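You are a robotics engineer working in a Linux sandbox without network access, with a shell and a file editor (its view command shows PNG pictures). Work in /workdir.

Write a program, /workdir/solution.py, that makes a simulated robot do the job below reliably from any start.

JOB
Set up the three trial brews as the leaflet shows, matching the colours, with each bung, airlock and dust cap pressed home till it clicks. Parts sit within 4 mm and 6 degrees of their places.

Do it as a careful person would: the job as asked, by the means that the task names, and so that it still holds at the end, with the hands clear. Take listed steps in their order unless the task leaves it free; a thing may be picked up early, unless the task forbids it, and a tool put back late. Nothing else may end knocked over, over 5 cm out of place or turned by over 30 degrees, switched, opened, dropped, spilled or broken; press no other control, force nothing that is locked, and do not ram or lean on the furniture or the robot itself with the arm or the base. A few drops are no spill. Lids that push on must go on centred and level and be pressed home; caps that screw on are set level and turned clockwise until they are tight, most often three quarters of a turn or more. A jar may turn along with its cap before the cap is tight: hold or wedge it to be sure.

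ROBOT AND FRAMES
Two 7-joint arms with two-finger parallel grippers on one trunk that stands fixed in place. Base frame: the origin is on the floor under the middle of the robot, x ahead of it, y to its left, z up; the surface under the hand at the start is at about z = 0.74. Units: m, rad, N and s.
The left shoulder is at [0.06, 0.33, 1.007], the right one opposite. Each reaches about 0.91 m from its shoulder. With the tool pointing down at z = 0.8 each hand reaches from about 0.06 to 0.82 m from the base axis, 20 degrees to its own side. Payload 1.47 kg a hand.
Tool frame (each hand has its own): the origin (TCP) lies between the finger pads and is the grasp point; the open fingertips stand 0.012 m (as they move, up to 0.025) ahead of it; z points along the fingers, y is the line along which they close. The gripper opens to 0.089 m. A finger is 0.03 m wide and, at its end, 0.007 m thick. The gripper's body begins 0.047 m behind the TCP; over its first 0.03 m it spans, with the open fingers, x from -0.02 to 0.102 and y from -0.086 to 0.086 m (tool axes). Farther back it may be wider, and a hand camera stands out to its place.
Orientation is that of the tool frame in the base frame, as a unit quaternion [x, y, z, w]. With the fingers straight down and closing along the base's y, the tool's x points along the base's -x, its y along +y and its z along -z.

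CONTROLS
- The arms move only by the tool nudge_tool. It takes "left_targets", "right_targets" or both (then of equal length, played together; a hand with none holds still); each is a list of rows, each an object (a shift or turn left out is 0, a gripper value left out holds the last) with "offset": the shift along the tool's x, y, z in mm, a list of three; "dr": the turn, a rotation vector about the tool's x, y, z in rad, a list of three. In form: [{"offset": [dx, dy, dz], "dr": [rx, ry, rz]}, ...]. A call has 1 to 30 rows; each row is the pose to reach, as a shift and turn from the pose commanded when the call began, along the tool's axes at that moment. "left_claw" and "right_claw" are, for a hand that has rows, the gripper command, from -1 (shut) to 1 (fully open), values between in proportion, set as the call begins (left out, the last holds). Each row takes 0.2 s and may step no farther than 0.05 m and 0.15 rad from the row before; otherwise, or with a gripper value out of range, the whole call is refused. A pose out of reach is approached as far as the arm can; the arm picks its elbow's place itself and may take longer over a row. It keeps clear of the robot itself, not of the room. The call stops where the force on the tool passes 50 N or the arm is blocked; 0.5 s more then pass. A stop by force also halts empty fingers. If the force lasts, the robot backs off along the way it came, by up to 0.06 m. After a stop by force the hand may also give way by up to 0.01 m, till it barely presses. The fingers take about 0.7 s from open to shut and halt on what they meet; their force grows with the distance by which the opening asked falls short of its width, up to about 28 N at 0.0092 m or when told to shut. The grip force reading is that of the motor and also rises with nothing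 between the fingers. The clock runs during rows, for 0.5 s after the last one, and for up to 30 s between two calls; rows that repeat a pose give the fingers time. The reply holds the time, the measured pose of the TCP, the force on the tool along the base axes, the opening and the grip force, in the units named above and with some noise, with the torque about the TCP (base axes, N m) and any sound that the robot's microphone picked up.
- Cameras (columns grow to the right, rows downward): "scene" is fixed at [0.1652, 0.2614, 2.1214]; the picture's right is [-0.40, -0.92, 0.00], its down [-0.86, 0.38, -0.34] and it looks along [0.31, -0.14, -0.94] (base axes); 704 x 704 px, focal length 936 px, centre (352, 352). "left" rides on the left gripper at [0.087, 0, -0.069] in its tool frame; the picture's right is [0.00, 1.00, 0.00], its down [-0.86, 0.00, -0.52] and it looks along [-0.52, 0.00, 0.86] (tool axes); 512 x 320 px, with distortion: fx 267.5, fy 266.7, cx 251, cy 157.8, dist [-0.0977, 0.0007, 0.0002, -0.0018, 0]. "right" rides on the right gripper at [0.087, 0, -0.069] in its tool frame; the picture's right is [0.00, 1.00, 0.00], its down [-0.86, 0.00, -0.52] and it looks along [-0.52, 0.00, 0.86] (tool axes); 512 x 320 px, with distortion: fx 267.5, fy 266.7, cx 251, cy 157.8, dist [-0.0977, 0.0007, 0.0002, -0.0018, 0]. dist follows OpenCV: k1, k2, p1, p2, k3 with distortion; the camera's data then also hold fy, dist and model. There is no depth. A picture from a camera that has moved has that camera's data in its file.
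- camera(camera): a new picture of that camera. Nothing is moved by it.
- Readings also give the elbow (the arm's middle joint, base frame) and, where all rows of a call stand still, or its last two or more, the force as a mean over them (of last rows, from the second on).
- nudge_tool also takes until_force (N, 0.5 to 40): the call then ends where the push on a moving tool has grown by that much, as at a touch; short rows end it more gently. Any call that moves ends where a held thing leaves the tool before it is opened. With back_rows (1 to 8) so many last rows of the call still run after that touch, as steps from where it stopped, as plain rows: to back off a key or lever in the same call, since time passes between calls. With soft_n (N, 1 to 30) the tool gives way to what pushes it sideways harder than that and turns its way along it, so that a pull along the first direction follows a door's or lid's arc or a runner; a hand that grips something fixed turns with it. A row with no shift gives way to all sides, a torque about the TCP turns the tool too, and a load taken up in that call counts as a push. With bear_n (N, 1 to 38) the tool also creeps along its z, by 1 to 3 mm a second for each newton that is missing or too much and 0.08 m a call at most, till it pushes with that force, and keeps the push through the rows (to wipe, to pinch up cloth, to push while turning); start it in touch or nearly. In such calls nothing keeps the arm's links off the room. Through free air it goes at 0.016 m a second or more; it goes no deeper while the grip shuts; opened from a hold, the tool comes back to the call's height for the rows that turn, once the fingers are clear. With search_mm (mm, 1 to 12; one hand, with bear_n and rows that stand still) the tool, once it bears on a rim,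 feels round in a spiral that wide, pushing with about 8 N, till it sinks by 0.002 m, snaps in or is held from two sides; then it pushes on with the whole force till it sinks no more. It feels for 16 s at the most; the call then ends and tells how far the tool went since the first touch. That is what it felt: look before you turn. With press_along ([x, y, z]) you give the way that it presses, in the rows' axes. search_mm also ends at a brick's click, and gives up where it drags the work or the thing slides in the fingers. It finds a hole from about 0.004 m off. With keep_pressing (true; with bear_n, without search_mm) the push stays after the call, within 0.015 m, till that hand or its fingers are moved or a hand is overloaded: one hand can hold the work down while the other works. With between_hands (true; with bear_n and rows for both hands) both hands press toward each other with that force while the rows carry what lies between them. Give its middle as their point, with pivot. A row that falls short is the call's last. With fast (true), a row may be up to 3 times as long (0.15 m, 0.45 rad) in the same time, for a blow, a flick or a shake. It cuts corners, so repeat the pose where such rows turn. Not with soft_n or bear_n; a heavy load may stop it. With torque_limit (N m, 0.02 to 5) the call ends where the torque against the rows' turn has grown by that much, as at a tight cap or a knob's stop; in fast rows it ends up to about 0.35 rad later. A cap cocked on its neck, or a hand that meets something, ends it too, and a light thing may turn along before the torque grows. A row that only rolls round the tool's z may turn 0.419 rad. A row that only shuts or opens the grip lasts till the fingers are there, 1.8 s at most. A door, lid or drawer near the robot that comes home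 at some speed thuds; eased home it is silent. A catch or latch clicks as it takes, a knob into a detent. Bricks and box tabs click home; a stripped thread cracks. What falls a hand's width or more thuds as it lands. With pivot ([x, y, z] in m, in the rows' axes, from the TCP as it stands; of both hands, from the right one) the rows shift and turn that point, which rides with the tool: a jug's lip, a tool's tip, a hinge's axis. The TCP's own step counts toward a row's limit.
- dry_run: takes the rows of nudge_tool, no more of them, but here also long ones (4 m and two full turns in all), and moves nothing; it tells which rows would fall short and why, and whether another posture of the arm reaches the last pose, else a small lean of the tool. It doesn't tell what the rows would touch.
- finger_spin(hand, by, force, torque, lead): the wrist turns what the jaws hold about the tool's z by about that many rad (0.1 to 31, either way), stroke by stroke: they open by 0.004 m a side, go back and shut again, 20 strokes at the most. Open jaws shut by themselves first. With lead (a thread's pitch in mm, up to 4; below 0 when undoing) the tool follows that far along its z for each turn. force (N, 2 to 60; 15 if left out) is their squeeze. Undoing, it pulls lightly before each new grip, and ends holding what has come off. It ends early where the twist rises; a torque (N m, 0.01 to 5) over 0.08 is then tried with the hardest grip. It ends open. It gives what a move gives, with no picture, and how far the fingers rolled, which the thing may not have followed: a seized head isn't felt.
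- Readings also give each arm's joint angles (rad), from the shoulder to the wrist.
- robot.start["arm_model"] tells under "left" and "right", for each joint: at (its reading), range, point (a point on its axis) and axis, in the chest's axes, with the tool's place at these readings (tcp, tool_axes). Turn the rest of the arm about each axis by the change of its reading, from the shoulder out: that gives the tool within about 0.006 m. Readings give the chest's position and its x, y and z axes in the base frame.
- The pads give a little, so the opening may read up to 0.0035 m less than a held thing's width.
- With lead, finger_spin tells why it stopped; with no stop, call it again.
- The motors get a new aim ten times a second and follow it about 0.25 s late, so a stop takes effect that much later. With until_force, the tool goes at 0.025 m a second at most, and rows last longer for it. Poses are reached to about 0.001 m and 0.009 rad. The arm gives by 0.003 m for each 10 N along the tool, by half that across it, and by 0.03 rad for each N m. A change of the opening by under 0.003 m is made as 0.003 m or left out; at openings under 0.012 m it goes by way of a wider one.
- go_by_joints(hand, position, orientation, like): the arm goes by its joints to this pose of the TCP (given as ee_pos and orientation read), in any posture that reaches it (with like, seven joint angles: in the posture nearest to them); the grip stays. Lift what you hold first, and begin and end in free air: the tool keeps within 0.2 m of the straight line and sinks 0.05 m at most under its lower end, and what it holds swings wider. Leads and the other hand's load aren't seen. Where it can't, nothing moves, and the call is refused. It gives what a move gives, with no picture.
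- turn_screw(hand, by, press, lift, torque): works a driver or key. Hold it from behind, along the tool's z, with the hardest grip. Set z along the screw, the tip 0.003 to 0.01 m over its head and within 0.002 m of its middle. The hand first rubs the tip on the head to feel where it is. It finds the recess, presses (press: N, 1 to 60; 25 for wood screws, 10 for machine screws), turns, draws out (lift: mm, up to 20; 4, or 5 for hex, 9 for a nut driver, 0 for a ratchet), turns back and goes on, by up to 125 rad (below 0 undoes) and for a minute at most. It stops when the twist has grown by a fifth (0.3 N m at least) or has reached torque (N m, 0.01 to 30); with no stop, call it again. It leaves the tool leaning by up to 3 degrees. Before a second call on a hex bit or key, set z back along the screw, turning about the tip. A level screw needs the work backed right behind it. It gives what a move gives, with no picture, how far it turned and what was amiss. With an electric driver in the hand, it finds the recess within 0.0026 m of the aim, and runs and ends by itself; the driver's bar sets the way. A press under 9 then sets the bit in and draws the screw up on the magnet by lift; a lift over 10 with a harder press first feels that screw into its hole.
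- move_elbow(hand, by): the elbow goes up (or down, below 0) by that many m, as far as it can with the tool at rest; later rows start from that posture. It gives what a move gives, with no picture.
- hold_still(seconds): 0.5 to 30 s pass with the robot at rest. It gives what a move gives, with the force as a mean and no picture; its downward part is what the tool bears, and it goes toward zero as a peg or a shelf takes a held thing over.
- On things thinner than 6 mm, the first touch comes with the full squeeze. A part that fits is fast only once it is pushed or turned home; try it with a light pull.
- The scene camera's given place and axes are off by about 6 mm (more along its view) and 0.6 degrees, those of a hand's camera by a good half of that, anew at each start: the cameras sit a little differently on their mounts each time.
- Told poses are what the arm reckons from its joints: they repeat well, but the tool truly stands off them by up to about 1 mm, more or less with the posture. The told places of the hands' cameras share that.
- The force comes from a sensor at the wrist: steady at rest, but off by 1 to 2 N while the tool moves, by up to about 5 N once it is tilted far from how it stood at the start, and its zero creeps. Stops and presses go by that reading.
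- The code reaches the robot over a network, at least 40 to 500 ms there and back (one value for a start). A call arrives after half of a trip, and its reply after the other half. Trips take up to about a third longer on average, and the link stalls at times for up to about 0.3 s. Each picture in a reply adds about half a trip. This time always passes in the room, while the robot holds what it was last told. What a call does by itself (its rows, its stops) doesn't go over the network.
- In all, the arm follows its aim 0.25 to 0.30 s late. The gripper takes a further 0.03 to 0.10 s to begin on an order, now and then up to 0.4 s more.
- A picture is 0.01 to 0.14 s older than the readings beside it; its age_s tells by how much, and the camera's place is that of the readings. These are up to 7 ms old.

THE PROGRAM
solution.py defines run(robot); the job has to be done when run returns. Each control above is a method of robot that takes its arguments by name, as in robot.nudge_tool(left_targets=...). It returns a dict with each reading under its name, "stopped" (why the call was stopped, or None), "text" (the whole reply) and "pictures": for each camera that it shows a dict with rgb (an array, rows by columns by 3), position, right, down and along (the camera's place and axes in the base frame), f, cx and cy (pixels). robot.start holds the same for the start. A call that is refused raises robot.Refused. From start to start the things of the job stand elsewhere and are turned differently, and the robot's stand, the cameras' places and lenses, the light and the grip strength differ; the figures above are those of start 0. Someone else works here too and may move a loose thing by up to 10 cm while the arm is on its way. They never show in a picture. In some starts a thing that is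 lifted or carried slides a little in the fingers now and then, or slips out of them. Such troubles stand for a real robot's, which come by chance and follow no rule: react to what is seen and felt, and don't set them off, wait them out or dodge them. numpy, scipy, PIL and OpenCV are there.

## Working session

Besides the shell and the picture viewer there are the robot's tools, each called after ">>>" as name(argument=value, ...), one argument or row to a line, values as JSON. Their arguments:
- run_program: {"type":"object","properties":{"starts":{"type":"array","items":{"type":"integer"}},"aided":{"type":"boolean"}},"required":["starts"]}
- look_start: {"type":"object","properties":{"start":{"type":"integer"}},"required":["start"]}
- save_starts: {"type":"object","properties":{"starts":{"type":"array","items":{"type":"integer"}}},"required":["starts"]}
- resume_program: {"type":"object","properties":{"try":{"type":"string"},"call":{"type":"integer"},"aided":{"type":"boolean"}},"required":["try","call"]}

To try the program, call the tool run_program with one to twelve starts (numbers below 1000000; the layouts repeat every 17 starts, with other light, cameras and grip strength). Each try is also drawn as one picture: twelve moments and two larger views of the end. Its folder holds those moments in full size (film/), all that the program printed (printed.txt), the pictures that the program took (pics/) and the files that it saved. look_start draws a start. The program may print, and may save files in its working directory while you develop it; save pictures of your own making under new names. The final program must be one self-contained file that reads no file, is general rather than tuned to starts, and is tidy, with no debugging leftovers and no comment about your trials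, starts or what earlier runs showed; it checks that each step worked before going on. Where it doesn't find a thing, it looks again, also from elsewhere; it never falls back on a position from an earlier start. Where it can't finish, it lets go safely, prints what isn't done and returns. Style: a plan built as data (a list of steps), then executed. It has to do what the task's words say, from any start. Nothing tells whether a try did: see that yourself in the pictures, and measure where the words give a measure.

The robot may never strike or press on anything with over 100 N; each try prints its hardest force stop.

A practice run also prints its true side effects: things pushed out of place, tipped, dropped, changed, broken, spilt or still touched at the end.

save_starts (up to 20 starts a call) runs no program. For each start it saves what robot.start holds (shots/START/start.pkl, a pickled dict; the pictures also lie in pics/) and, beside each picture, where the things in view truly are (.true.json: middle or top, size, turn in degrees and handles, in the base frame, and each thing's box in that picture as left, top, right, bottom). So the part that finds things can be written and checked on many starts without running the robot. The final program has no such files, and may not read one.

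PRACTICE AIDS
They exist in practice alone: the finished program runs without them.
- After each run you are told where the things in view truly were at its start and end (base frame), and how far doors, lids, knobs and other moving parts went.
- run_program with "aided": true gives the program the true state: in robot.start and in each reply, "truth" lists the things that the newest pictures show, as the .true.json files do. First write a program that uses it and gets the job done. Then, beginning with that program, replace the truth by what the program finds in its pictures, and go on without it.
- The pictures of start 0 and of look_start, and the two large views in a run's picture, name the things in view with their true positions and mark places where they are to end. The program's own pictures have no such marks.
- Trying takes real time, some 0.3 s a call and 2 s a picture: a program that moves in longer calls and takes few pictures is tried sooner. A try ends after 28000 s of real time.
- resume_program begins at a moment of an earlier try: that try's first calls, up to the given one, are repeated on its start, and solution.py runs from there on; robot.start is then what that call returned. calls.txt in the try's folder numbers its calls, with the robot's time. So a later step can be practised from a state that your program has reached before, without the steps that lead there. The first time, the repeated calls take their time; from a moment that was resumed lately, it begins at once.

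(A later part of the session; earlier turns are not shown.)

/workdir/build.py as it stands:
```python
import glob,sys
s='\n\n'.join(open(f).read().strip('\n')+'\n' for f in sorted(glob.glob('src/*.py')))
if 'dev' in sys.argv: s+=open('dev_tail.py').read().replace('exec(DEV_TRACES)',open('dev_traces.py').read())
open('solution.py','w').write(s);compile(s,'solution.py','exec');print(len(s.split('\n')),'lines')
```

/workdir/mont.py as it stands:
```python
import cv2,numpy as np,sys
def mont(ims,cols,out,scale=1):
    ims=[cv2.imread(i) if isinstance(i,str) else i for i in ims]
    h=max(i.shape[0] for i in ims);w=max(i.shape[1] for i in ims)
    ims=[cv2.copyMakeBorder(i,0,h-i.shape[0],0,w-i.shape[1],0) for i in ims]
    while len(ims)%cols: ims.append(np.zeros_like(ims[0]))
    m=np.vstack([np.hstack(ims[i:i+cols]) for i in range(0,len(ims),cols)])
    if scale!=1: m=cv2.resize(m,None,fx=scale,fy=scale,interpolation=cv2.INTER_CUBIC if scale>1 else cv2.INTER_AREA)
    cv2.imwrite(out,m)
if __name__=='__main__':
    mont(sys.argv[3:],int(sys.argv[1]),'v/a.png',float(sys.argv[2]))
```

View /workdir/v/a.png

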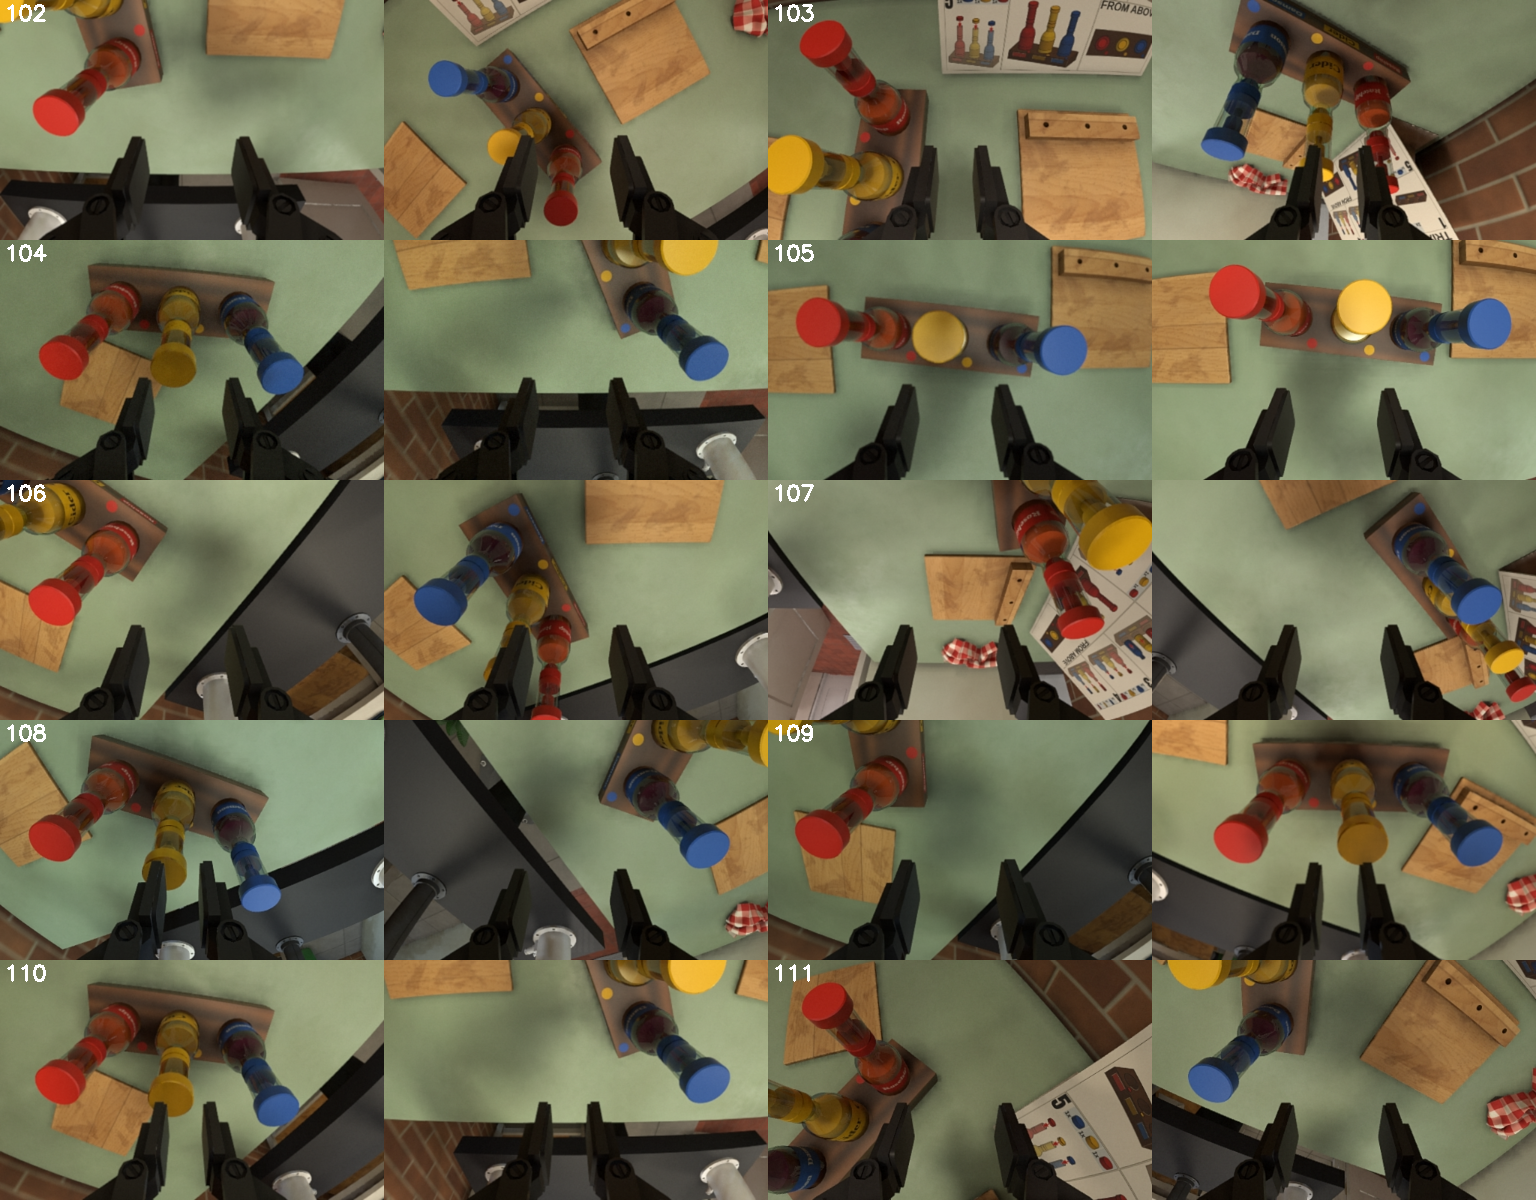

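```bash
cd /workdir && python3 - <<'E'
L=[l.split() for l in open('runs/028_start108/calls.txt')]
t=0;out=[];pic=0
for l in L:
    n,tt,c=int(l[0]),float(l[1]),l[3]
    d=tt-t;t=tt
    if c=='nudge_tool': out.append(f'n{d:.1f}')
    elif c=='go_by_joints': out.append('g')
    elif c=='camera': out.append(f'[{n}]')
print(' '.join(out))
E
ls runs/028_start108/pics | head -8; cat pv.py; cat sm.py
```

```text
n1.3 g g g g [7] g g [11] g g [15] g [18] g [21] n1.3 g g [26] g g [30] g g [34] g [37] g [40] g [43] g [46] g [49] n2.3 g g n1.5 n1.1 [56] n1.4 n3.0 n2.0 n1.7 [62] g g g g [68] g [71] g g n4.3 n1.5 n1.7 g [79] g [82] g g [86] n2.0 g g n1.3 n1.3 n1.3 [94] n1.4 n1.1 n2.8 n2.0 n1.8 [101] g g [105] g [108] g g n4.4 n1.6 n2.3 g [116] g [119] g [122] n4.1 g n1.5 n1.1 n1.1 [129] n1.3 n2.2 n1.9 n1.6 [135] g g [139] g g [143] g g n1.5 n1.2 n1.1 n3.5 n1.4 n1.5 g [154] g [157] g [160] n3.5 g n1.6 [165] n1.5 n1.1 n2.0 n1.6 n1.5 [172] g g [176] g [179] g n1.5 n3.6 n1.4 n1.5 g [187] g [190] g g [194] n2.5 g n1.4 n1.1 [200] n1.4 n3.0 n1.9 n2.2 [206] g g [210] g g g g g [217] g g g g n1.5 n1.2 n3.7 n1.3 n1.5 g g g g [232] g g [236] g [239] n2.7 g g n1.7 [245] n1.4 n1.1 n2.1 n1.3 n1.5 [252] g g g [257] g g [261] g g n1.5 n1.1 n1.1 n2.2 n1.1 n1.1 n1.1 n1.1 n1.1 n1.2 n1.1 n1.1 [277] n2.2 n1.6 g g g [284] g [287] g [290] n2.5 g n1.5 n2.4 n1.1 n1.1 n1.1 n2.0 n1.1 n1.3 n1.1 n1.5 g g [306] g [309] g [312] n2.9 g n1.5 [317] n1.3 n1.8 n1.3 n2.3 [323] g [326] g g g [331] g g n2.3 n1.2 n1.1 n2.5 n1.1 n1.1 n1.1 n1.1 n1.1 n1.1 n1.4 n1.5 g g [349] g [352] g [355] n2.9 g n1.5 [360] n1.3 n1.8 n2.4 n1.5 [366] g g [370] g g [374] g g n1.5 n2.4 n1.9 n1.1 n1.2 n1.1 n1.1 n1.1 n2.1 n1.5 g [389] g g [393] g [396] n3.3 g g n1.3 [402] n1.6 n2.8 n1.9 n1.6 [408] g g [412] g g [416] g g n1.5 n1.1 n1.2 n3.2 n1.2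 n1.2 n1.1 n1.1 n1.1 n1.7 n1.5 g g [433] g g [437] g [440] n3.2 g n1.5 [445] n1.4 n2.6 n2.2 n1.5 [451] g [454] g g [458] g g n2.3 n1.1 n1.2 n3.2 n1.1 n1.2 n1.1 n1.1 n1.1 n1.1 n1.1 n1.3 n1.7 g g [477] g [480] g [483] n3.7 g n1.3 [488] n1.3 n1.1 n2.7 n1.8 n1.5 [495] g g g [500] g g [504] g g n1.6 n1.1 n1.1 n3.2 n1.1 n1.1 n1.1 n1.1 n1.3 n1.5 g g [520] g [523] g g [527] n3.7 g n1.5 [532] n1.3 n1.8 n1.9 n1.5 [538] g g g [543] g g g [548] g g n2.5 n1.1 n2.3 n1.1 n1.2 n1.1 n1.1 n1.1 n1.3 n1.6 g g [564] g [567] g [570] n3.3 g n1.5 [575] n1.4 n1.8 n1.9 n1.6 [581] g [584] g g [588] g g n1.9 n1.1 n1.1 n2.4 n1.1 n1.2 n1.0 n1.2 n1.1 n1.3 n1.5 g g [605] g [608] g [611] n3.0 g n1.5 [616] n1.3 n2.6 n2.1 n1.5 [622] g [625] g g [629] g g n1.7 n1.1 n2.3 n1.1 n1.2 n1.1 n1.1 n1.5 n1.5 g g [644] g g [648] g g [652] g [655] g g [659] g g [663] g g [667] g g [671] g g [675] g
000_left.json
000_left.png
000_right.json
000_right.png
000_scene.json
000_scene.png
009_right.json
009_right.png
# python3 pv.py run n0 n1 cols scale : montage of the pictures taken in my calls n0..n1
import sys,glob,pickle,cv2
from mont import mont
d='runs/'+sys.argv[1];n0,n1=int(sys.argv[2]),int(sys.argv[3])
files=sorted(glob.glob(d+'/pics/*.png'),key=lambda f:int(f.split('/')[-1].split('_')[0]))[3:]
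f=open(d+'/rec.pkl','rb');pickle.load(f);n=0;ims=[]
while True:
    try: nm,k,r=pickle.load(f)
    except Exception: break
    if isinstance(r,str): continue
    n+=1
    for h in r['pictures']:
        fn=files.pop(0)
        if n0<=n<=n1:
            im=cv2.imread(fn);cv2.putText(im,str(n),(5,20),0,0.6,(255,255,255),2);ims.append(im);print(n,fn)
mont(ims,int(sys.argv[4]),'v/a.png',float(sys.argv[5]))
# summary of logs: python3 sm.py 019
import sys,glob,re
for d in sorted(glob.glob(f'runs/{sys.argv[1]}_*'),key=lambda d:int(d.split('start')[1])):
    L=open(d+'/log.txt').read().split('\n')
    print('==',d,[l for l in L if 'END' in l or 'CRASH' in l][-1:], 'surveys',sum(l.strip().endswith(' survey') for l in L),'detours',sum('DETOUR' in l for l in L),'presses',sum(' press ' in l for l in L),'probes',sum('= probe' in l for l in L))
    for l in L:
        if ('TROUBLE' in l and 'no clear way' not in l) or ('!' in l and 'snap' not in l) or 'NOT SEEN' in l or 'make_room' in l: print('   ',l[:170])
```

```bash
cd /workdir && python3 build.py dev && cat dev_tail.py | head -80; df -h /workdir | tail -1; du -sh runs
```

```text
2304 lines


# ---- dev only
import time, pickle, sys, traceback, os, functools
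np.set_printoptions(suppress=True, linewidth=200, precision=3)
TRUE_NAME = {"bottle": "trial bottle", "bung": "bored bung", "airlock": "airlock", "dust cap": "dust cap"}
class Dev:
    out = None; depth = 0; truth = {}; clock = 0; job = None; n = 0; fresh = []; pics = 0
def log(*a):
    print(f"{Dev.n:4d} {Dev.clock:5.0f} " + " " * Dev.depth + " ".join(str(x) for x in a), file=Dev.out, flush=True)
def mm(v): return np.round(1000 * np.asarray(v), 1).tolist()
def versus(part, fresh=False):
    s = f"{part} at {np.round(part.middle, 3).tolist()} lean {np.degrees(part.lean):.1f} az {np.degrees(np.arctan2(part.axis[1], part.axis[0])):.0f}"
    ts = [t for t in (Dev.fresh if fresh else [t for ts in Dev.truth.values() for t in ts]) if t["name"] == TRUE_NAME.get(part.kind.name)]
    if ts:
        t = min(ts, key=lambda t: norm(part.middle - t["centre"]))
        s += f" | ERR {mm(part.middle - t['centre'])} tilt {t['tilt']}"
    return s
def describe(r):
    if r is None: return None
    T = r.tool
    fam = tuple(x if isinstance(x, (str, int)) else round(float(x), 3) for x in r.hold.family)
    return f"{r.arm.hand[0]} fam{fam} c{r.cost:.1f}(h{r.hold.cost:.1f}) lean{np.degrees(angle_between(T[:3,2],-UP)):.0f} az{np.degrees(np.arctan2(T[1,2],T[0,2])):.0f} op{r.opening*1000:.0f}"
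class Proxy:
    def __init__(s, robot, record=True):
        s.robot, s.start, s.Refused = robot, robot.start, robot.Refused
        s.rec = open("rec.pkl", "wb") if record else None
        s.calls = open("calls.log" if record else os.devnull, "w")
        s.keep(("start", {}, robot.start))
    def keep(s, item):
        name, kw, r = item
        if isinstance(r, dict):
            Dev.clock = r.get("clock", Dev.clock)
            if r.get("truth"):
                Dev.fresh = r["truth"]
                for t in r["truth"]:
                    old = [o for o in Dev.truth.get(t["name"], []) if norm(np.array(o["centre"]) - t["centre"]) > 0.012]
                    Dev.truth[t["name"]] = old + [t]
            r = dict(r, pictures={h: {k: v for k, v in p.items() if k != "rgb"} for h, p in (r.get("pictures") or {}).items()})
        if s.rec: pickle.dump((name, kw, r), s.rec); s.rec.flush()
    def __getattr__(s, name):
        def call(**kw):
            try:
                r = getattr(s.robot, name)(**kw)
            except s.Refused as e:
                s.keep((name, kw, str(e))); print("REFUSED", name, e, file=s.calls); raise
            Dev.n += 1
            s.keep((name, kw, r))
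            h = kw.get("hand") or ("left" if "left_targets" in kw else "right")
            if name not in ("camera", "hold_still"):
                rows = kw.get(h + "_targets")
                brief = {k: v for k, v in kw.items() if k not in ("hand", "like", "orientation", "position", h + "_targets", "press_along")}
                line = f"{name} {h} {len(rows) if rows else ''} {np.round(rows[-1]['offset'], 1).tolist() if rows else ''} {brief} -> {r[h + '_ee_pos']} F{r[h + '_force']} M{r[h + '_ft_torque']} gap {r[h + '_finger_gap']} {r['stopped'] or ''} {r.get('heard') or ''}"
                print(Dev.n, Dev.clock, line, file=s.calls, flush=True)
                if r.get("heard") or (r["stopped"] and "until_force" not in kw): log("!", r["stopped"] or "", r.get("heard") or "")
            return r
        return call
def trace(cls, name, before=None, after=None):
    inner = getattr(cls, name, None)
    if inner is None: return
    @functools.wraps(inner)
    def outer(self, *a, **k):
        if before: log(name, before(self, *a, **k)); Dev.depth += 1
        try:
            r = inner(self, *a, **k)
        except Trouble as e:
            if not getattr(e, "logged", 0): log("TROUBLE in", name, ":", e); e.logged = 1
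            raise
        finally:
            if before: Dev.depth -= 1
        if after:
            text = after(self, r, *a, **k)
            if text: log("=", name, text)
        return r
    setattr(cls, name, outer)
exec(DEV_TRACES)
real_run = run
def run(robot, record=True):
    Dev.out = open("log.txt", "w") if record else sys.stdout
    t0 = time.process_time()
/dev/vda        252G  5.2G   77G   7% /
2.2G	runs
```

>>> run_program(
  starts=[108,112,113,114,115,116,117,118],
  aided=false,
)

```text
start 108: the program ran to its end; ended at 1137 s after 678 calls; force stops 0; side effects: none; picture: runs/029_start108/film.png
truly, at the start (base frame, m): bottle holder middle [0.497, 0.052, 0.76], turned -139.0 degrees; trial bottle middle [0.697, 0.32, 0.817], turned 24.0 degrees; trial bottle middle [0.551, 0.251, 0.817], turned -94.0 degrees; trial bottle middle [0.436, 0.383, 0.769], turned -101.0 degrees; bored bung middle [0.529, -0.359, 0.764], turned 12.0 degrees; airlock middle [0.695, -0.198, 0.788], turned -87.0 degrees; dust cap middle [0.606, -0.271, 0.756], turned -120.0 degrees; bored bung middle [0.521, -0.177, 0.764], turned -175.0 degrees; airlock middle [0.751, -0.267, 0.775], turned -70.0 degrees; dust cap middle [0.623, -0.346, 0.756], turned -87.0 degrees; bored bung middle [0.69, -0.133, 0.755], turned 3.0 degrees; airlock middle [0.703, -0.341, 0.788], turned -87.0 degrees; dust cap middle [0.596, -0.169, 0.756], turned -92.0 degrees; airlock board middle [0.624, -0.274, 0.756], turned -87.0 degrees; bottle board middle [0.617, 0.341, 0.745], turned -99.0 degrees
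truly, at the end (base frame, m): bottle holder middle [0.497, 0.052, 0.76], turned -139.0 degrees; trial bottle middle [0.565, 0.112, 0.821], turned -20.0 degrees; trial bottle middle [0.497, 0.053, 0.821], turned -110.0 degrees; trial bottle middle [0.43, -0.007, 0.821], turned 66.0 degrees; bored bung middle [0.565, 0.112, 0.889], turned 43.0 degrees; airlock middle [0.565, 0.112, 0.919], turned -56.0 degrees; dust cap middle [0.565, 0.112, 0.954], turned -90.0 degrees; bored bung middle [0.497, 0.053, 0.889], turned -131.0 degrees; airlock middle [0.497, 0.053, 0.919], turned 67.0 degrees; dust cap middle [0.497, 0.053, 0.954], turned -58.0 degrees; bored bung middle [0.43, -0.007, 0.889], turned 60.0 degrees; airlock middle [0.43, -0.007, 0.919], turned -13.0 degrees; dust cap middle [0.43, -0.007, 0.954], turned -92.0 degrees

start 112: the program ran to its end; ended at 1024 s after 698 calls; force stops 0; side effects: none; picture: runs/029_start112/film.png
truly, at the start (base frame, m): bottle holder middle [0.554, -0.097, 0.76], turned -43.0 degrees; trial bottle middle [0.704, 0.166, 0.817], turned 92.0 degrees; trial bottle middle [0.553, 0.119, 0.817], turned 160.0 degrees; trial bottle middle [0.58, 0.22, 0.817], turned 76.0 degrees; bored bung middle [0.543, -0.511, 0.764], turned 27.0 degrees; airlock middle [0.455, -0.41, 0.755], turned -38.0 degrees; dust cap middle [0.639, -0.356, 0.756], turned 96.0 degrees; bored bung middle [0.571, -0.367, 0.764], turned 3.0 degrees; airlock middle [0.703, -0.41, 0.788], turned -90.0 degrees; dust cap middle [0.653, -0.487, 0.756], turned 171.0 degrees; bored bung middle [0.562, -0.438, 0.764], turned 6.0 degrees; airlock middle [0.773, -0.48, 0.755], turned 0.0 degrees; dust cap middle [0.636, -0.294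, 0.754], turned -144.0 degrees; bottle board middle [0.633, 0.207, 0.745], turned -83.0 degrees
truly, at the end (base frame, m): bottle holder middle [0.554, -0.097, 0.76], turned -43.0 degrees; trial bottle middle [0.489, -0.036, 0.821], turned 77.0 degrees; trial bottle middle [0.555, -0.097, 0.821], turned 115.0 degrees; trial bottle middle [0.621, -0.159, 0.821], turned 60.0 degrees; bored bung middle [0.489, -0.036, 0.889], turned 96.0 degrees; airlock middle [0.49, -0.036, 0.919], turned -31.0 degrees; dust cap middle [0.49, -0.036, 0.954], turned 136.0 degrees; bored bung middle [0.555, -0.097, 0.889], turned 21.0 degrees; airlock middle [0.555, -0.097, 0.919], turned -31.0 degrees; dust cap middle [0.555, -0.097, 0.954], turned -164.0 degrees; bored bung middle [0.621, -0.159, 0.889], turned 50.0 degrees; airlock middle [0.621, -0.159, 0.919], turned 63.0 degrees; dust cap middle [0.621, -0.159, 0.954], turned -141.0 degrees

start 113: the program ran to its end; ended at 974 s after 643 calls; force stops 0; side effects: none; picture: runs/029_start113/film.png
truly, at the start (base frame, m): bottle holder middle [0.591, -0.053, 0.76], turned 177.0 degrees; trial bottle middle [0.591, 0.197, 0.817], turned -82.0 degrees; trial bottle middle [0.646, 0.023, 0.797], turned 154.0 degrees; trial bottle middle [0.5, 0.201, 0.817], turned 142.0 degrees; bored bung middle [0.476, -0.464, 0.764], turned -101.0 degrees; airlock middle [0.557, -0.312, 0.765], turned 82.0 degrees; dust cap middle [0.484, -0.349, 0.756], turned -79.0 degrees; bored bung middle [0.42, -0.518, 0.754], turned 124.0 degrees; airlock middle [0.616, -0.498, 0.765], turned -153.0 degrees; dust cap middle [0.56, -0.511, 0.756], turned 54.0 degrees; bored bung middle [0.603, -0.427, 0.764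], turned 117.0 degrees; airlock middle [0.71, -0.527, 0.755], turned -36.0 degrees; dust cap middle [0.535, -0.422, 0.756], turned -122.0 degrees; airlock board middle [0.578, -0.41, 0.756], turned -90.0 degrees; bottle board middle [0.542, 0.19, 0.745], turned -82.0 degrees; gingham napkin middle [0.576, -0.718, 0.761], its own corners [[0.541, -0.667, 0.74], [0.487, -0.739, 0.74], [0.686, -0.816, 0.74], [0.647, -0.649, 0.74]], 32% lying open
truly, at the end (base frame, m): bottle holder middle [0.59, -0.052, 0.76], turned 177.0 degrees; trial bottle middle [0.68, -0.056, 0.821], turned -82.0 degrees; trial bottle middle [0.589, -0.051, 0.821], turned -172.0 degrees; trial bottle middle [0.501, -0.046, 0.821], turned 127.0 degrees; bored bung middle [0.68, -0.056, 0.889], turned -76.0 degrees; airlock middle [0.68, -0.056, 0.919], turned -75.0 degrees; dust cap middle [0.68, -0.056, 0.954], turned -94.0 degrees; bored bung middle [0.589, -0.051, 0.889], turned 20.0 degrees; airlock middle [0.589, -0.051, 0.919], turned -105.0 degrees; dust cap middle [0.589, -0.051, 0.954], turned 84.0 degrees; bored bung middle [0.501, -0.046, 0.889], turned 161.0 degrees; airlock middle [0.501, -0.046, 0.919], turned 53.0 degrees; dust cap middle [0.501, -0.046, 0.954], turned -62.0 degrees

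start 114: the program ran to its end; ended at 881 s after 684 calls; force stops 0; side effects: none; picture: runs/029_start114/film.png
truly, at the start (base frame, m): bottle holder middle [0.434, 0.002, 0.76], turned -161.0 degrees; trial bottle middle [0.611, 0.381, 0.817], turned -14.0 degrees; trial bottle middle [0.488, 0.244, 0.817], turned 25.0 degrees; trial bottle middle [0.353, 0.414, 0.769], turned -90.0 degrees; bored bung middle [0.476, -0.395, 0.755], turned 18.0 degrees; airlock middle [0.68, -0.027, 0.755], turned 89.0 degrees; dust cap middle [0.597, -0.265, 0.756], turned -168.0 degrees; bored bung middle [0.473, -0.168, 0.764], turned -137.0 degrees; airlock middle [0.495, -0.315, 0.765], turned 14.0 degrees; dust cap middle [0.573, -0.332, 0.756], turned -90.0 degrees; bored bung middle [0.477, -0.261, 0.764], turned -108.0 degrees; airlock middle [0.651, -0.368, 0.787], turned -130.0 degrees; dust cap middle [0.573, -0.188, 0.756], turned -90.0 degrees; airlock board middle [0.578, -0.26, 0.756], turned -90.0 degrees; trial brew leaflet middle [0.827, -0.249, 0.873], turned -92.0 degrees; gingham napkin middle [0.576, -0.568, 0.761], its own corners [[0.541, -0.517, 0.74], [0.487, -0.588, 0.74], [0.687, -0.666, 0.74], [0.647, -0.499, 0.74]], 32% lying open
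truly, at the end (base frame, m): bottle holder middle [0.434, 0.002, 0.76], turned -161.0 degrees; trial bottle middle [0.52, 0.033, 0.821], turned -30.0 degrees; trial bottle middle [0.435, 0.003, 0.821], turned -20.0 degrees; trial bottle middle [0.349, -0.026, 0.821], turned -1.0 degrees; bored bung middle [0.52, 0.033, 0.889], turned -150.0 degrees; airlock middle [0.52, 0.033, 0.919], turned -160.0 degrees; dust cap middle [0.52, 0.033, 0.954], turned -122.0 degrees; bored bung middle [0.435, 0.003, 0.889], turned -152.0 degrees; airlock middle [0.435, 0.003, 0.919], turned -75.0 degrees; dust cap middle [0.435, 0.003, 0.954], turned -60.0 degrees; bored bung middle [0.349, -0.026, 0.889], turned -59.0 degrees; airlock middle [0.349, -0.026, 0.919], turned -177.0 degrees; dust cap middle [0.349, -0.026, 0.954], turned -45.0 degrees

start 115: the program ran to its end; ended at 971 s after 613 calls; force stops 0; side effects: none; picture: runs/029_start115/film.png
truly, at the start (base frame, m): bottle holder middle [0.625, 0.091, 0.76], turned -12.0 degrees; trial bottle middle [0.698, 0.479, 0.817], turned -67.0 degrees; trial bottle middle [0.552, 0.201, 0.788], turned 170.0 degrees; trial bottle middle [0.7, 0.349, 0.817], turned 32.0 degrees; bored bung middle [0.573, -0.271, 0.764], turned -98.0 degrees; airlock middle [0.741, -0.149, 0.788], turned -98.0 degrees; dust cap middle [0.661, -0.173, 0.756], turned -121.0 degrees; bored bung middle [0.6, -0.099, 0.764], turned -155.0 degrees; airlock middle [0.668, -0.281, 0.765], turned -59.0 degrees; dust cap middle [0.638, -0.326, 0.753], turned -21.0 degrees; bored bung middle [0.638, -0.234, 0.764], turned -9.0 degrees; airlock middle [0.598, -0.155, 0.765], turned -41.0 degrees; dust cap middle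 [0.678, -0.102, 0.756], turned 30.0 degrees; airlock board middle [0.657, -0.21, 0.756], turned -98.0 degrees; gingham napkin middle [0.626, -0.518, 0.761], its own corners [[0.591, -0.467, 0.74], [0.537, -0.539, 0.74], [0.736, -0.616, 0.74], [0.697, -0.449, 0.74]], 32% lying open; bottle board middle [0.645, 0.394, 0.745], turned -93.0 degrees
truly, at the end (base frame, m): bottle holder middle [0.625, 0.091, 0.76], turned -12.0 degrees; trial bottle middle [0.537, 0.11, 0.821], turned -82.0 degrees; trial bottle middle [0.626, 0.09, 0.821], turned 155.0 degrees; trial bottle middle [0.714, 0.071, 0.821], turned -15.0 degrees; bored bung middle [0.537, 0.11, 0.889], turned -6.0 degrees; airlock middle [0.537, 0.11, 0.919], turned -84.0 degrees; dust cap middle [0.537, 0.11, 0.954], turned -90.0 degrees; bored bung middle [0.626, 0.09, 0.889], turned 170.0 degrees; airlock middle [0.626, 0.09, 0.919], turned -101.0 degrees; dust cap middle [0.626, 0.09, 0.954], turned 90.0 degrees; bored bung middle [0.714, 0.071, 0.889], turned 36.0 degrees; airlock middle [0.714, 0.071, 0.919], turned -78.0 degrees; dust cap middle [0.714, 0.071, 0.954], turned -45.0 degrees

start 116: the program ran to its end; ended at 1024 s after 673 calls; force stops 0; side effects: none; picture: runs/029_start116/film.png
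truly, at the start (base frame, m): bottle holder middle [0.605, 0.114, 0.76], turned 76.0 degrees; trial bottle middle [0.749, 0.447, 0.817], turned -83.0 degrees; trial bottle middle [0.746, 0.19, 0.769], turned -1.0 degrees; trial bottle middle [0.666, 0.476, 0.817], turned -13.0 degrees; bored bung middle [0.618, -0.31, 0.764], turned -1.0 degrees; airlock middle [0.834, -0.139, 0.759], turned 72.0 degrees; dust cap middle [0.688, -0.156, 0.756], turned 85.0 degrees; bored bung middle [0.579, -0.131, 0.764], turned 86.0 degrees; airlock middle [0.851, -0.217, 0.755], turned -180.0 degrees; dust cap middle [0.701, -0.313, 0.756], turned 103.0 degrees; bored bung middle [0.628, -0.142, 0.764], turned -85.0 degrees; airlock middle [0.761, -0.006, 0.755], turned -89.0 degrees; dust cap middle [0.682, -0.095, 0.755], turned 157.0 degrees; airlock board middle [0.678, -0.21, 0.756], turned -90.0 degrees
truly, at the end (base frame, m): bottle holder middle [0.605, 0.114, 0.76], turned 76.0 degrees; trial bottle middle [0.584, 0.027, 0.821], turned -127.0 degrees; trial bottle middle [0.605, 0.115, 0.821], turned 54.0 degrees; trial bottle middle [0.626, 0.203, 0.821], turned -59.0 degrees; bored bung middle [0.584, 0.027, 0.889], turned 30.0 degrees; airlock middle [0.584, 0.027, 0.919], turned 86.0 degrees; dust cap middle [0.584, 0.027, 0.954], turned 114.0 degrees; bored bung middle [0.605, 0.115, 0.889], turned 121.0 degrees; airlock middle [0.605, 0.115, 0.919], turned 116.0 degrees; dust cap middle [0.605, 0.115, 0.954], turned 119.0 degrees; bored bung middle [0.626, 0.203, 0.889], turned -55.0 degrees; airlock middle [0.626, 0.203, 0.919], turned 132.0 degrees; dust cap middle [0.626, 0.203, 0.954], turned 137.0 degrees

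start 117: the program ran to its end; ended at 850 s after 601 calls; force stops 0; side effects: none; picture: runs/029_start117/film.png
truly, at the start (base frame, m): bottle holder middle [0.587, 0.041, 0.76], turned 173.0 degrees; trial bottle middle [0.6, 0.258, 0.817], turned -90.0 degrees; trial bottle middle [0.526, 0.181, 0.817], turned -25.0 degrees; trial bottle middle [0.477, 0.301, 0.817], turned 180.0 degrees; bored bung middle [0.467, -0.341, 0.764], turned 115.0 degrees; airlock middle [0.688, -0.102, 0.754], turned -93.0 degrees; dust cap middle [0.535, -0.314, 0.756], turned 79.0 degrees; bored bung middle [0.465, -0.194, 0.764], turned 21.0 degrees; airlock middle [0.459, -0.258, 0.765], turned 22.0 degrees; dust cap middle [0.488, -0.409, 0.754], turned -177.0 degrees; bored bung middle [0.555, -0.379, 0.764], turned 3.0 degrees; airlock middle [0.721, -0.401, 0.755], turned 178.0 degrees; dust cap middle [0.566, -0.247, 0.756], turned 36.0 degrees; airlock board middle [0.555, -0.297, 0.756], turned -94.0 degrees; bottle board middle [0.534, 0.267, 0.745], turned -116.0 degrees; gingham napkin middle [0.576, -0.618, 0.761], its own corners [[0.541, -0.567, 0.74], [0.487, -0.638, 0.74], [0.687, -0.716, 0.74], [0.647, -0.549, 0.74]], 32% lying open
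truly, at the end (base frame, m): bottle holder middle [0.588, 0.041, 0.76], turned 173.0 degrees; trial bottle middle [0.677, 0.03, 0.821], turned -90.0 degrees; trial bottle middle [0.588, 0.041, 0.821], turned -26.0 degrees; trial bottle middle [0.499, 0.052, 0.821], turned 135.0 degrees; bored bung middle [0.588, 0.041, 0.889], turned 79.0 degrees; airlock middle [0.588, 0.041, 0.919], turned -59.0 degrees; dust cap middle [0.588, 0.041, 0.954], turned -60.0 degrees; bored bung middle [0.499, 0.052, 0.889], turned 48.0 degrees; airlock middle [0.499, 0.052, 0.919], turned -131.0 degrees; dust cap middle [0.499, 0.052, 0.954], turned 82.0 degrees

start 118: the program ran to its end; ended at 1193 s after 748 calls; force stops 0; side effects: none; picture: runs/029_start118/film.png
truly, at the start (base frame, m): bottle holder middle [0.546, 0.043, 0.76], turned 24.0 degrees; trial bottle middle [0.622, 0.398, 0.817], turned 72.0 degrees; trial bottle middle [0.548, 0.305, 0.817], turned 114.0 degrees; trial bottle middle [0.566, 0.472, 0.817], turned 14.0 degrees; bored bung middle [0.498, -0.366, 0.754], turned -70.0 degrees; airlock middle [0.699, -0.042, 0.754], turned -88.0 degrees; dust cap middle [0.623, -0.21, 0.756], turned -90.0 degrees; bored bung middle [0.497, -0.082, 0.754], turned -93.0 degrees; airlock middle [0.703, -0.21, 0.788], turned -90.0 degrees; dust cap middle [0.617, -0.328, 0.754], turned -157.0 degrees; bored bung middle [0.571, -0.109, 0.764], turned -139.0 degrees; airlock middle [0.792, -0.271, 0.755], turned 178.0 degrees; dust cap middle [0.623, -0.138, 0.756], turned -90.0 degrees; airlock board middle [0.628, -0.21, 0.756], turned -90.0 degrees; bottle board middle [0.621, 0.392, 0.745], turned -76.0 degrees
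truly, at the end (base frame, m): bottle holder middle [0.546, 0.044, 0.76], turned 24.0 degrees; trial bottle middle [0.463, 0.007, 0.821], turned 44.0 degrees; trial bottle middle [0.546, 0.044, 0.821], turned 69.0 degrees; trial bottle middle [0.628, 0.081, 0.821], turned -47.0 degrees; bored bung middle [0.463, 0.007, 0.889], turned -98.0 degrees; airlock middle [0.463, 0.007, 0.919], turned 150.0 degrees; dust cap middle [0.463, 0.007, 0.954], turned -91.0 degrees; bored bung middle [0.546, 0.044, 0.889], turned 51.0 degrees; airlock middle [0.546, 0.044, 0.919], turned -74.0 degrees; dust cap middle [0.546, 0.044, 0.954], turned -129.0 degrees; bored bung middle [0.628, 0.081, 0.889], turned -78.0 degrees; airlock middle [0.628, 0.081, 0.919], turned -39.0 degrees; dust cap middle [0.628, 0.081, 0.954], turned -105.0 degrees
```

```bash
cd /workdir && python3 sm.py 029
```

```text
== runs/029_start108 [' 675  1137 END cpu 159 MB 270'] surveys 1 detours 0 presses 1 probes 12
      72   151  TROUBLE in insert : there is no way to look at the blue bottle
     107   208  TROUBLE in insert : there is no way to look at the blue bottle
== runs/029_start112 [' 697  1024 END cpu 168 MB 310'] surveys 3 detours 1 presses 0 probes 12
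     352   531  TROUBLE in prepare : the red airlock is no longer where it was
     410   630  ! stopped (right hand): the held thing left the tool; the commanded pose is now the measured one thud
     410   630  TROUBLE in travel : the red airlock slipped out of the fingers
== runs/029_start113 [' 643   974 END cpu 140 MB 288'] surveys 1 detours 2 presses 0 probes 14
      60   120  TROUBLE in look_past : the yellow airlock is not seen in the fingers
     270   448  TROUBLE in take : the red bung is no longer where it was
== runs/029_start114 [' 668   881 END cpu 147 MB 273'] surveys 1 detours 1 presses 0 probes 12
== runs/029_start115 [' 612   971 END cpu 146 MB 299'] surveys 1 detours 0 presses 1 probes 15
     278   462  ! stopped in row 1 (right hand): the arm was blocked; the commanded pose is now the measured one 
== runs/029_start116 [' 670  1024 END cpu 158 MB 271'] surveys 1 detours 2 presses 0 probes 17
== runs/029_start117 [' 601   850 END cpu 121 MB 273'] surveys 1 detours 1 presses 0 probes 14
== runs/029_start118 [' 747  1192 END cpu 160 MB 270'] surveys 1 detours 3 presses 2 probes 17
     383   652  ! stopped in row 3 (right hand): the held thing left the tool; the commanded pose is now the measured one 
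```

```bash
cd /workdir && grep -n -E "snap" runs/029_start108/calls.log | cut -c1-200; sed -n '/ press /,+8p' runs/029_start108/log.txt | head -30; awk '$1>=262 && $1<=303' runs/029_start108/calls.log | cut -c1-200
```

```text
186:295 522.0 nudge_tool left 1 [-1.4, 0.3, 4.0] {} -> [0.43, -0.0072, 0.9276] F[3.1, 0.6, 25.2] M[0.07, -0.07, -0.22] gap 0.0213  snap
215:338 589.3 nudge_tool right 1 [-1.7, -0.2, 3.7] {} -> [0.5636, 0.1089, 0.9161] F[-1.8, -1.2, 15.0] M[-0.11, 0.05, -0.01] gap 0.0308  snap
244:381 654.4 nudge_tool right 1 [-0.6, 0.6, 4.0] {} -> [0.4916, 0.0524, 0.9157] F[-1.9, -1.2, 18.3] M[-0.07, -0.02, 0.0] gap 0.0308  snap
272:423 729.5 nudge_tool right 1 [-3.9, -0.7, 0.8] {} -> [0.5065, 0.0425, 0.9329] F[0.0, -1.4, 16.6] M[-0.06, 0.33, 0.22] gap 0.0287  snap
303:468 804.2 nudge_tool right 1 [-1.5, -0.5, 3.7] {} -> [0.5636, 0.1095, 0.9433] F[-2.4, -2.4, 27.2] M[0.0, 0.06, -0.03] gap 0.0296  snap
333:512 877.5 nudge_tool right 1 [-0.1, 0.5, 4.0] {} -> [0.4311, -0.0068, 0.9388] F[-2.8, -2.0, 16.2] M[-0.19, 0.04, -0.02] gap 0.0287  snap
365:558 952.8 nudge_tool right 1 [-1.9, -0.2, 3.6] {} -> [0.5662, 0.1133, 0.9774] F[-1.3, -1.4, 19.8] M[-0.12, 0.08, -0.02] gap 0.0364  snap
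391:598 1014.1 nudge_tool right 1 [-1.7, -0.8, 3.7] {} -> [0.4992, 0.0582, 0.9787] F[-1.9, -0.7, 17.4] M[-0.18, 0.14, 0.01] gap 0.0355  snap
415:636 1071.0 nudge_tool right 1 [-0.5, -0.4, 4.0] {} -> [0.4309, -0.0059, 0.9738] F[-1.2, -1.9, 16.8] M[-0.09, 0.17, 0.0] gap 0.0364  snap
 274   487 press blue bung
 285   505  = fit_brew blue bottle at [0.429, -0.007, 0.821] lean 0.3 az -25 cred 1.07
 285   505  = examine blue bung at [0.429, -0.007, 0.892] lean 2.4 az 160
 295   522  !  snap
 296   523  = push off [1.9, -0.8, -0.1] F [1.6, 0.7, 4.4] clicked True
 297   525 place red bung
 297   525  = solve 52 views [[3.9, 0.4, 0.9, -3.4, 1.8, 0.7], [1.5, -4.0, -6.0, -1.4, 0.3, -2.0]]
 307   543  = prepare red bung at [0.528, -0.359, 0.764] lean 0.0 az 0 cred 1.71  -0.1 r fam(0.014, 15, 1) c0.6(h0.5) lean15 az30 op46
 319   562  = look_past red bung at [0.529, -0.358, 0.837] lean 1.1 az 31 in hand [-5.3, 0.2, 28.1] [ 0.277 -0.    -0.961] gap 0.0257
262 472.4 nudge_tool right 1 [-4.0, 0.0, -0.0] {} -> [0.4416, -0.0135, 0.9175] F[1.0, -0.5, 7.6] M[0.07, 0.11, 0.1] gap 0.0308  
263 473.5 nudge_tool right 1 [-4.0, -0.2, -0.6] {} -> [0.4417, -0.0148, 0.9132] F[1.4, -0.8, 8.5] M[0.03, 0.1, 0.14] gap 0.0308  
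264 474.6 nudge_tool right 1 [-4.0, 0.5, -0.3] {} -> [0.4419, -0.0143, 0.9125] F[0.8, -2.4, 14.6] M[0.06, 0.22, 0.1] gap 0.0308  
265 475.8 nudge_tool right 1 [-4.0, -0.4, -0.4] {} -> [0.4422, -0.0137, 0.9116] F[-0.3, -3.3, 21.2] M[0.13, 0.34, 0.16] gap 0.0308  
266 476.9 nudge_tool right 1 [-4.0, -1.2, -0.3] {} -> [0.4412, -0.0142, 0.9093] F[0.4, -0.6, 24.4] M[0.2, 0.34, 0.2] gap 0.0308  
267 478.0 nudge_tool right 1 [-4.0, 0.2, -0.4] {} -> [0.4414, -0.0136, 0.9068] F[-1.3, -2.6, 26.3] M[0.16, 0.36, 0.13] gap 0.0308  
268 479.2 nudge_tool right 1 [-4.0, -1.0, -0.4] {} -> [0.4414, -0.0138, 0.9033] F[-1.0, -0.3, 27.6] M[0.21, 0.46, 0.23] gap 0.0308  
269 480.4 nudge_tool right 1 [-4.0, -0.2, -0.1] {} -> [0.4416, -0.0137, 0.9032] F[-2.0, -2.2, 36.7] M[0.05, 0.53, 0.16] gap 0.0308  
270 481.5 nudge_tool right 1 [14.9, 1.7, 2.4] {} -> [0.4412, -0.0137, 0.9035] F[1.3, 1.3, 6.8] M[0.17, 0.13, 0.19] gap 0.0308  
273 485.5 nudge_tool right 1 [0, 0, 0] {'right_claw': 0.056179775280899014} -> [0.4411, -0.0137, 0.9035] F[0.1, 1.1, 0.0] M[0.01, 0.0, 0.16] gap 0.0464  
274 487.0 nudge_tool right 3 [75.0, -0.5, -0.5] {} -> [0.44, -0.013, 0.9755] F[0.0, 0.9, 0.0] M[0.01, 0.0, 0.12] gap 0.0464  
275 489.8 go_by_joints right   {} -> [0.3746, -0.1562, 1.0786] F[-0.5, 0.8, -0.5] M[-0.05, -0.01, 0.04] gap 0.0464  
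276 492.4 go_by_joints right   {} -> [0.2793, -0.3302, 1.1264] F[-0.1, 0.1, -0.4] M[0.0, -0.02, -0.01] gap 0.0467  
277 494.4 go_by_joints left   {} -> [0.4225, 0.1031, 0.982] F[0.0, 0.4, 0.3] M[-0.05, -0.01, 0.0] gap 0.074  
280 498.5 go_by_joints left   {} -> [0.3392, -0.051, 0.9859] F[0.2, 0.2, 0.0] M[-0.03, 0.03, 0.01] gap 0.074  
283 503.4 go_by_joints left   {} -> [0.3437, 0.0617, 0.9798] F[0.3, 0.2, -0.2] M[-0.04, 0.02, -0.01] gap 0.074  
286 508.0 nudge_tool left 1 [0, 0, 0] {'left_claw': -0.5056179775280899} -> [0.3439, 0.0618, 0.9798] F[0.2, 0.1, -0.1] M[-0.02, 0.01, 0.01] gap 0.0224  
287 510.7 go_by_joints left   {} -> [0.4286, -0.006, 1.003] F[0.0, 0.2, 0.1] M[-0.04, -0.01, 0.0] gap 0.0224  
288 512.2 nudge_tool left 3 [0.5, 0.6, 52.9] {} -> [0.4285, -0.0068, 0.9503] F[0.4, 0.2, 0.2] M[-0.04, 0.05, 0.01] gap 0.0224  
289 514.6 nudge_tool left 7 [-0.0, -0.0, 26.2] {'until_force': 6} -> [0.4287, -0.0067, 0.9323] F[-0.3, 0.5, 0.6] M[-0.04, 0.02, 0.0] gap 0.0224 stopped in row 7 (left hand): the force on the tool chan
290 515.7 nudge_tool left 1 [0.0, 0.0, 4.0] {} -> [0.4291, -0.0068, 0.932] F[-0.9, 1.2, 6.1] M[0.06, -0.04, 0.01] gap 0.0224  
291 516.8 nudge_tool left 1 [-0.5, 0.1, 4.0] {} -> [0.43, -0.0073, 0.9321] F[-1.6, 2.0, 12.0] M[0.01, -0.04, 0.02] gap 0.0228  
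292 517.9 nudge_tool left 1 [-1.4, 0.3, 4.0] {} -> [0.4293, -0.0067, 0.9315] F[-1.4, 3.1, 17.3] M[0.04, -0.03, 0.0] gap 0.0228  
293 519.6 nudge_tool left 1 [-1.1, -0.1, 4.0] {} -> [0.4301, -0.0069, 0.9315] F[-0.3, 3.4, 22.0] M[0.09, -0.1, -0.03] gap 0.0213  
294 520.7 nudge_tool left 1 [-1.3, -0.1, 4.0] {} -> [0.4306, -0.0066, 0.9313] F[-0.5, 3.3, 26.7] M[0.09, 0.0, -0.02] gap 0.0213  
295 522.0 nudge_tool left 1 [-1.4, 0.3, 4.0] {} -> [0.43, -0.0072, 0.9276] F[3.1, 0.6, 25.2] M[0.07, -0.07, -0.22] gap 0.0213  snap
296 523.1 nudge_tool left 1 [6.0, -0.9, -16.4] {} -> [0.4304, -0.0076, 0.928] F[1.6, 0.7, 4.4] M[-0.02, -0.03, 0.0] gap 0.0201  
297 524.7 nudge_tool left 3 [-0.9, 0.2, -75.0] {} -> [0.4292, -0.0068, 1.0001] F[0.0, 0.4, 0.0] M[-0.07, -0.01, 0.0] gap 0.0204  
298 529.9 go_by_joints left   {} -> [0.2802, 0.3304, 1.1266] F[0.1, 0.1, 0.1] M[-0.02, 0.01, 0.01] gap 0.0204  
299 532.1 go_by_joints right   {} -> [0.5066, -0.2699, 0.8503] F[0.3, 0.3, 0.3] M[-0.04, 0.02, 0.0] gap 0.0464  
302 535.8 go_by_joints right   {} -> [0.4702, -0.4157, 0.8526] F[-0.2, 0.5, -0.3] M[-0.07, -0.02, -0.01] gap 0.0464  
```

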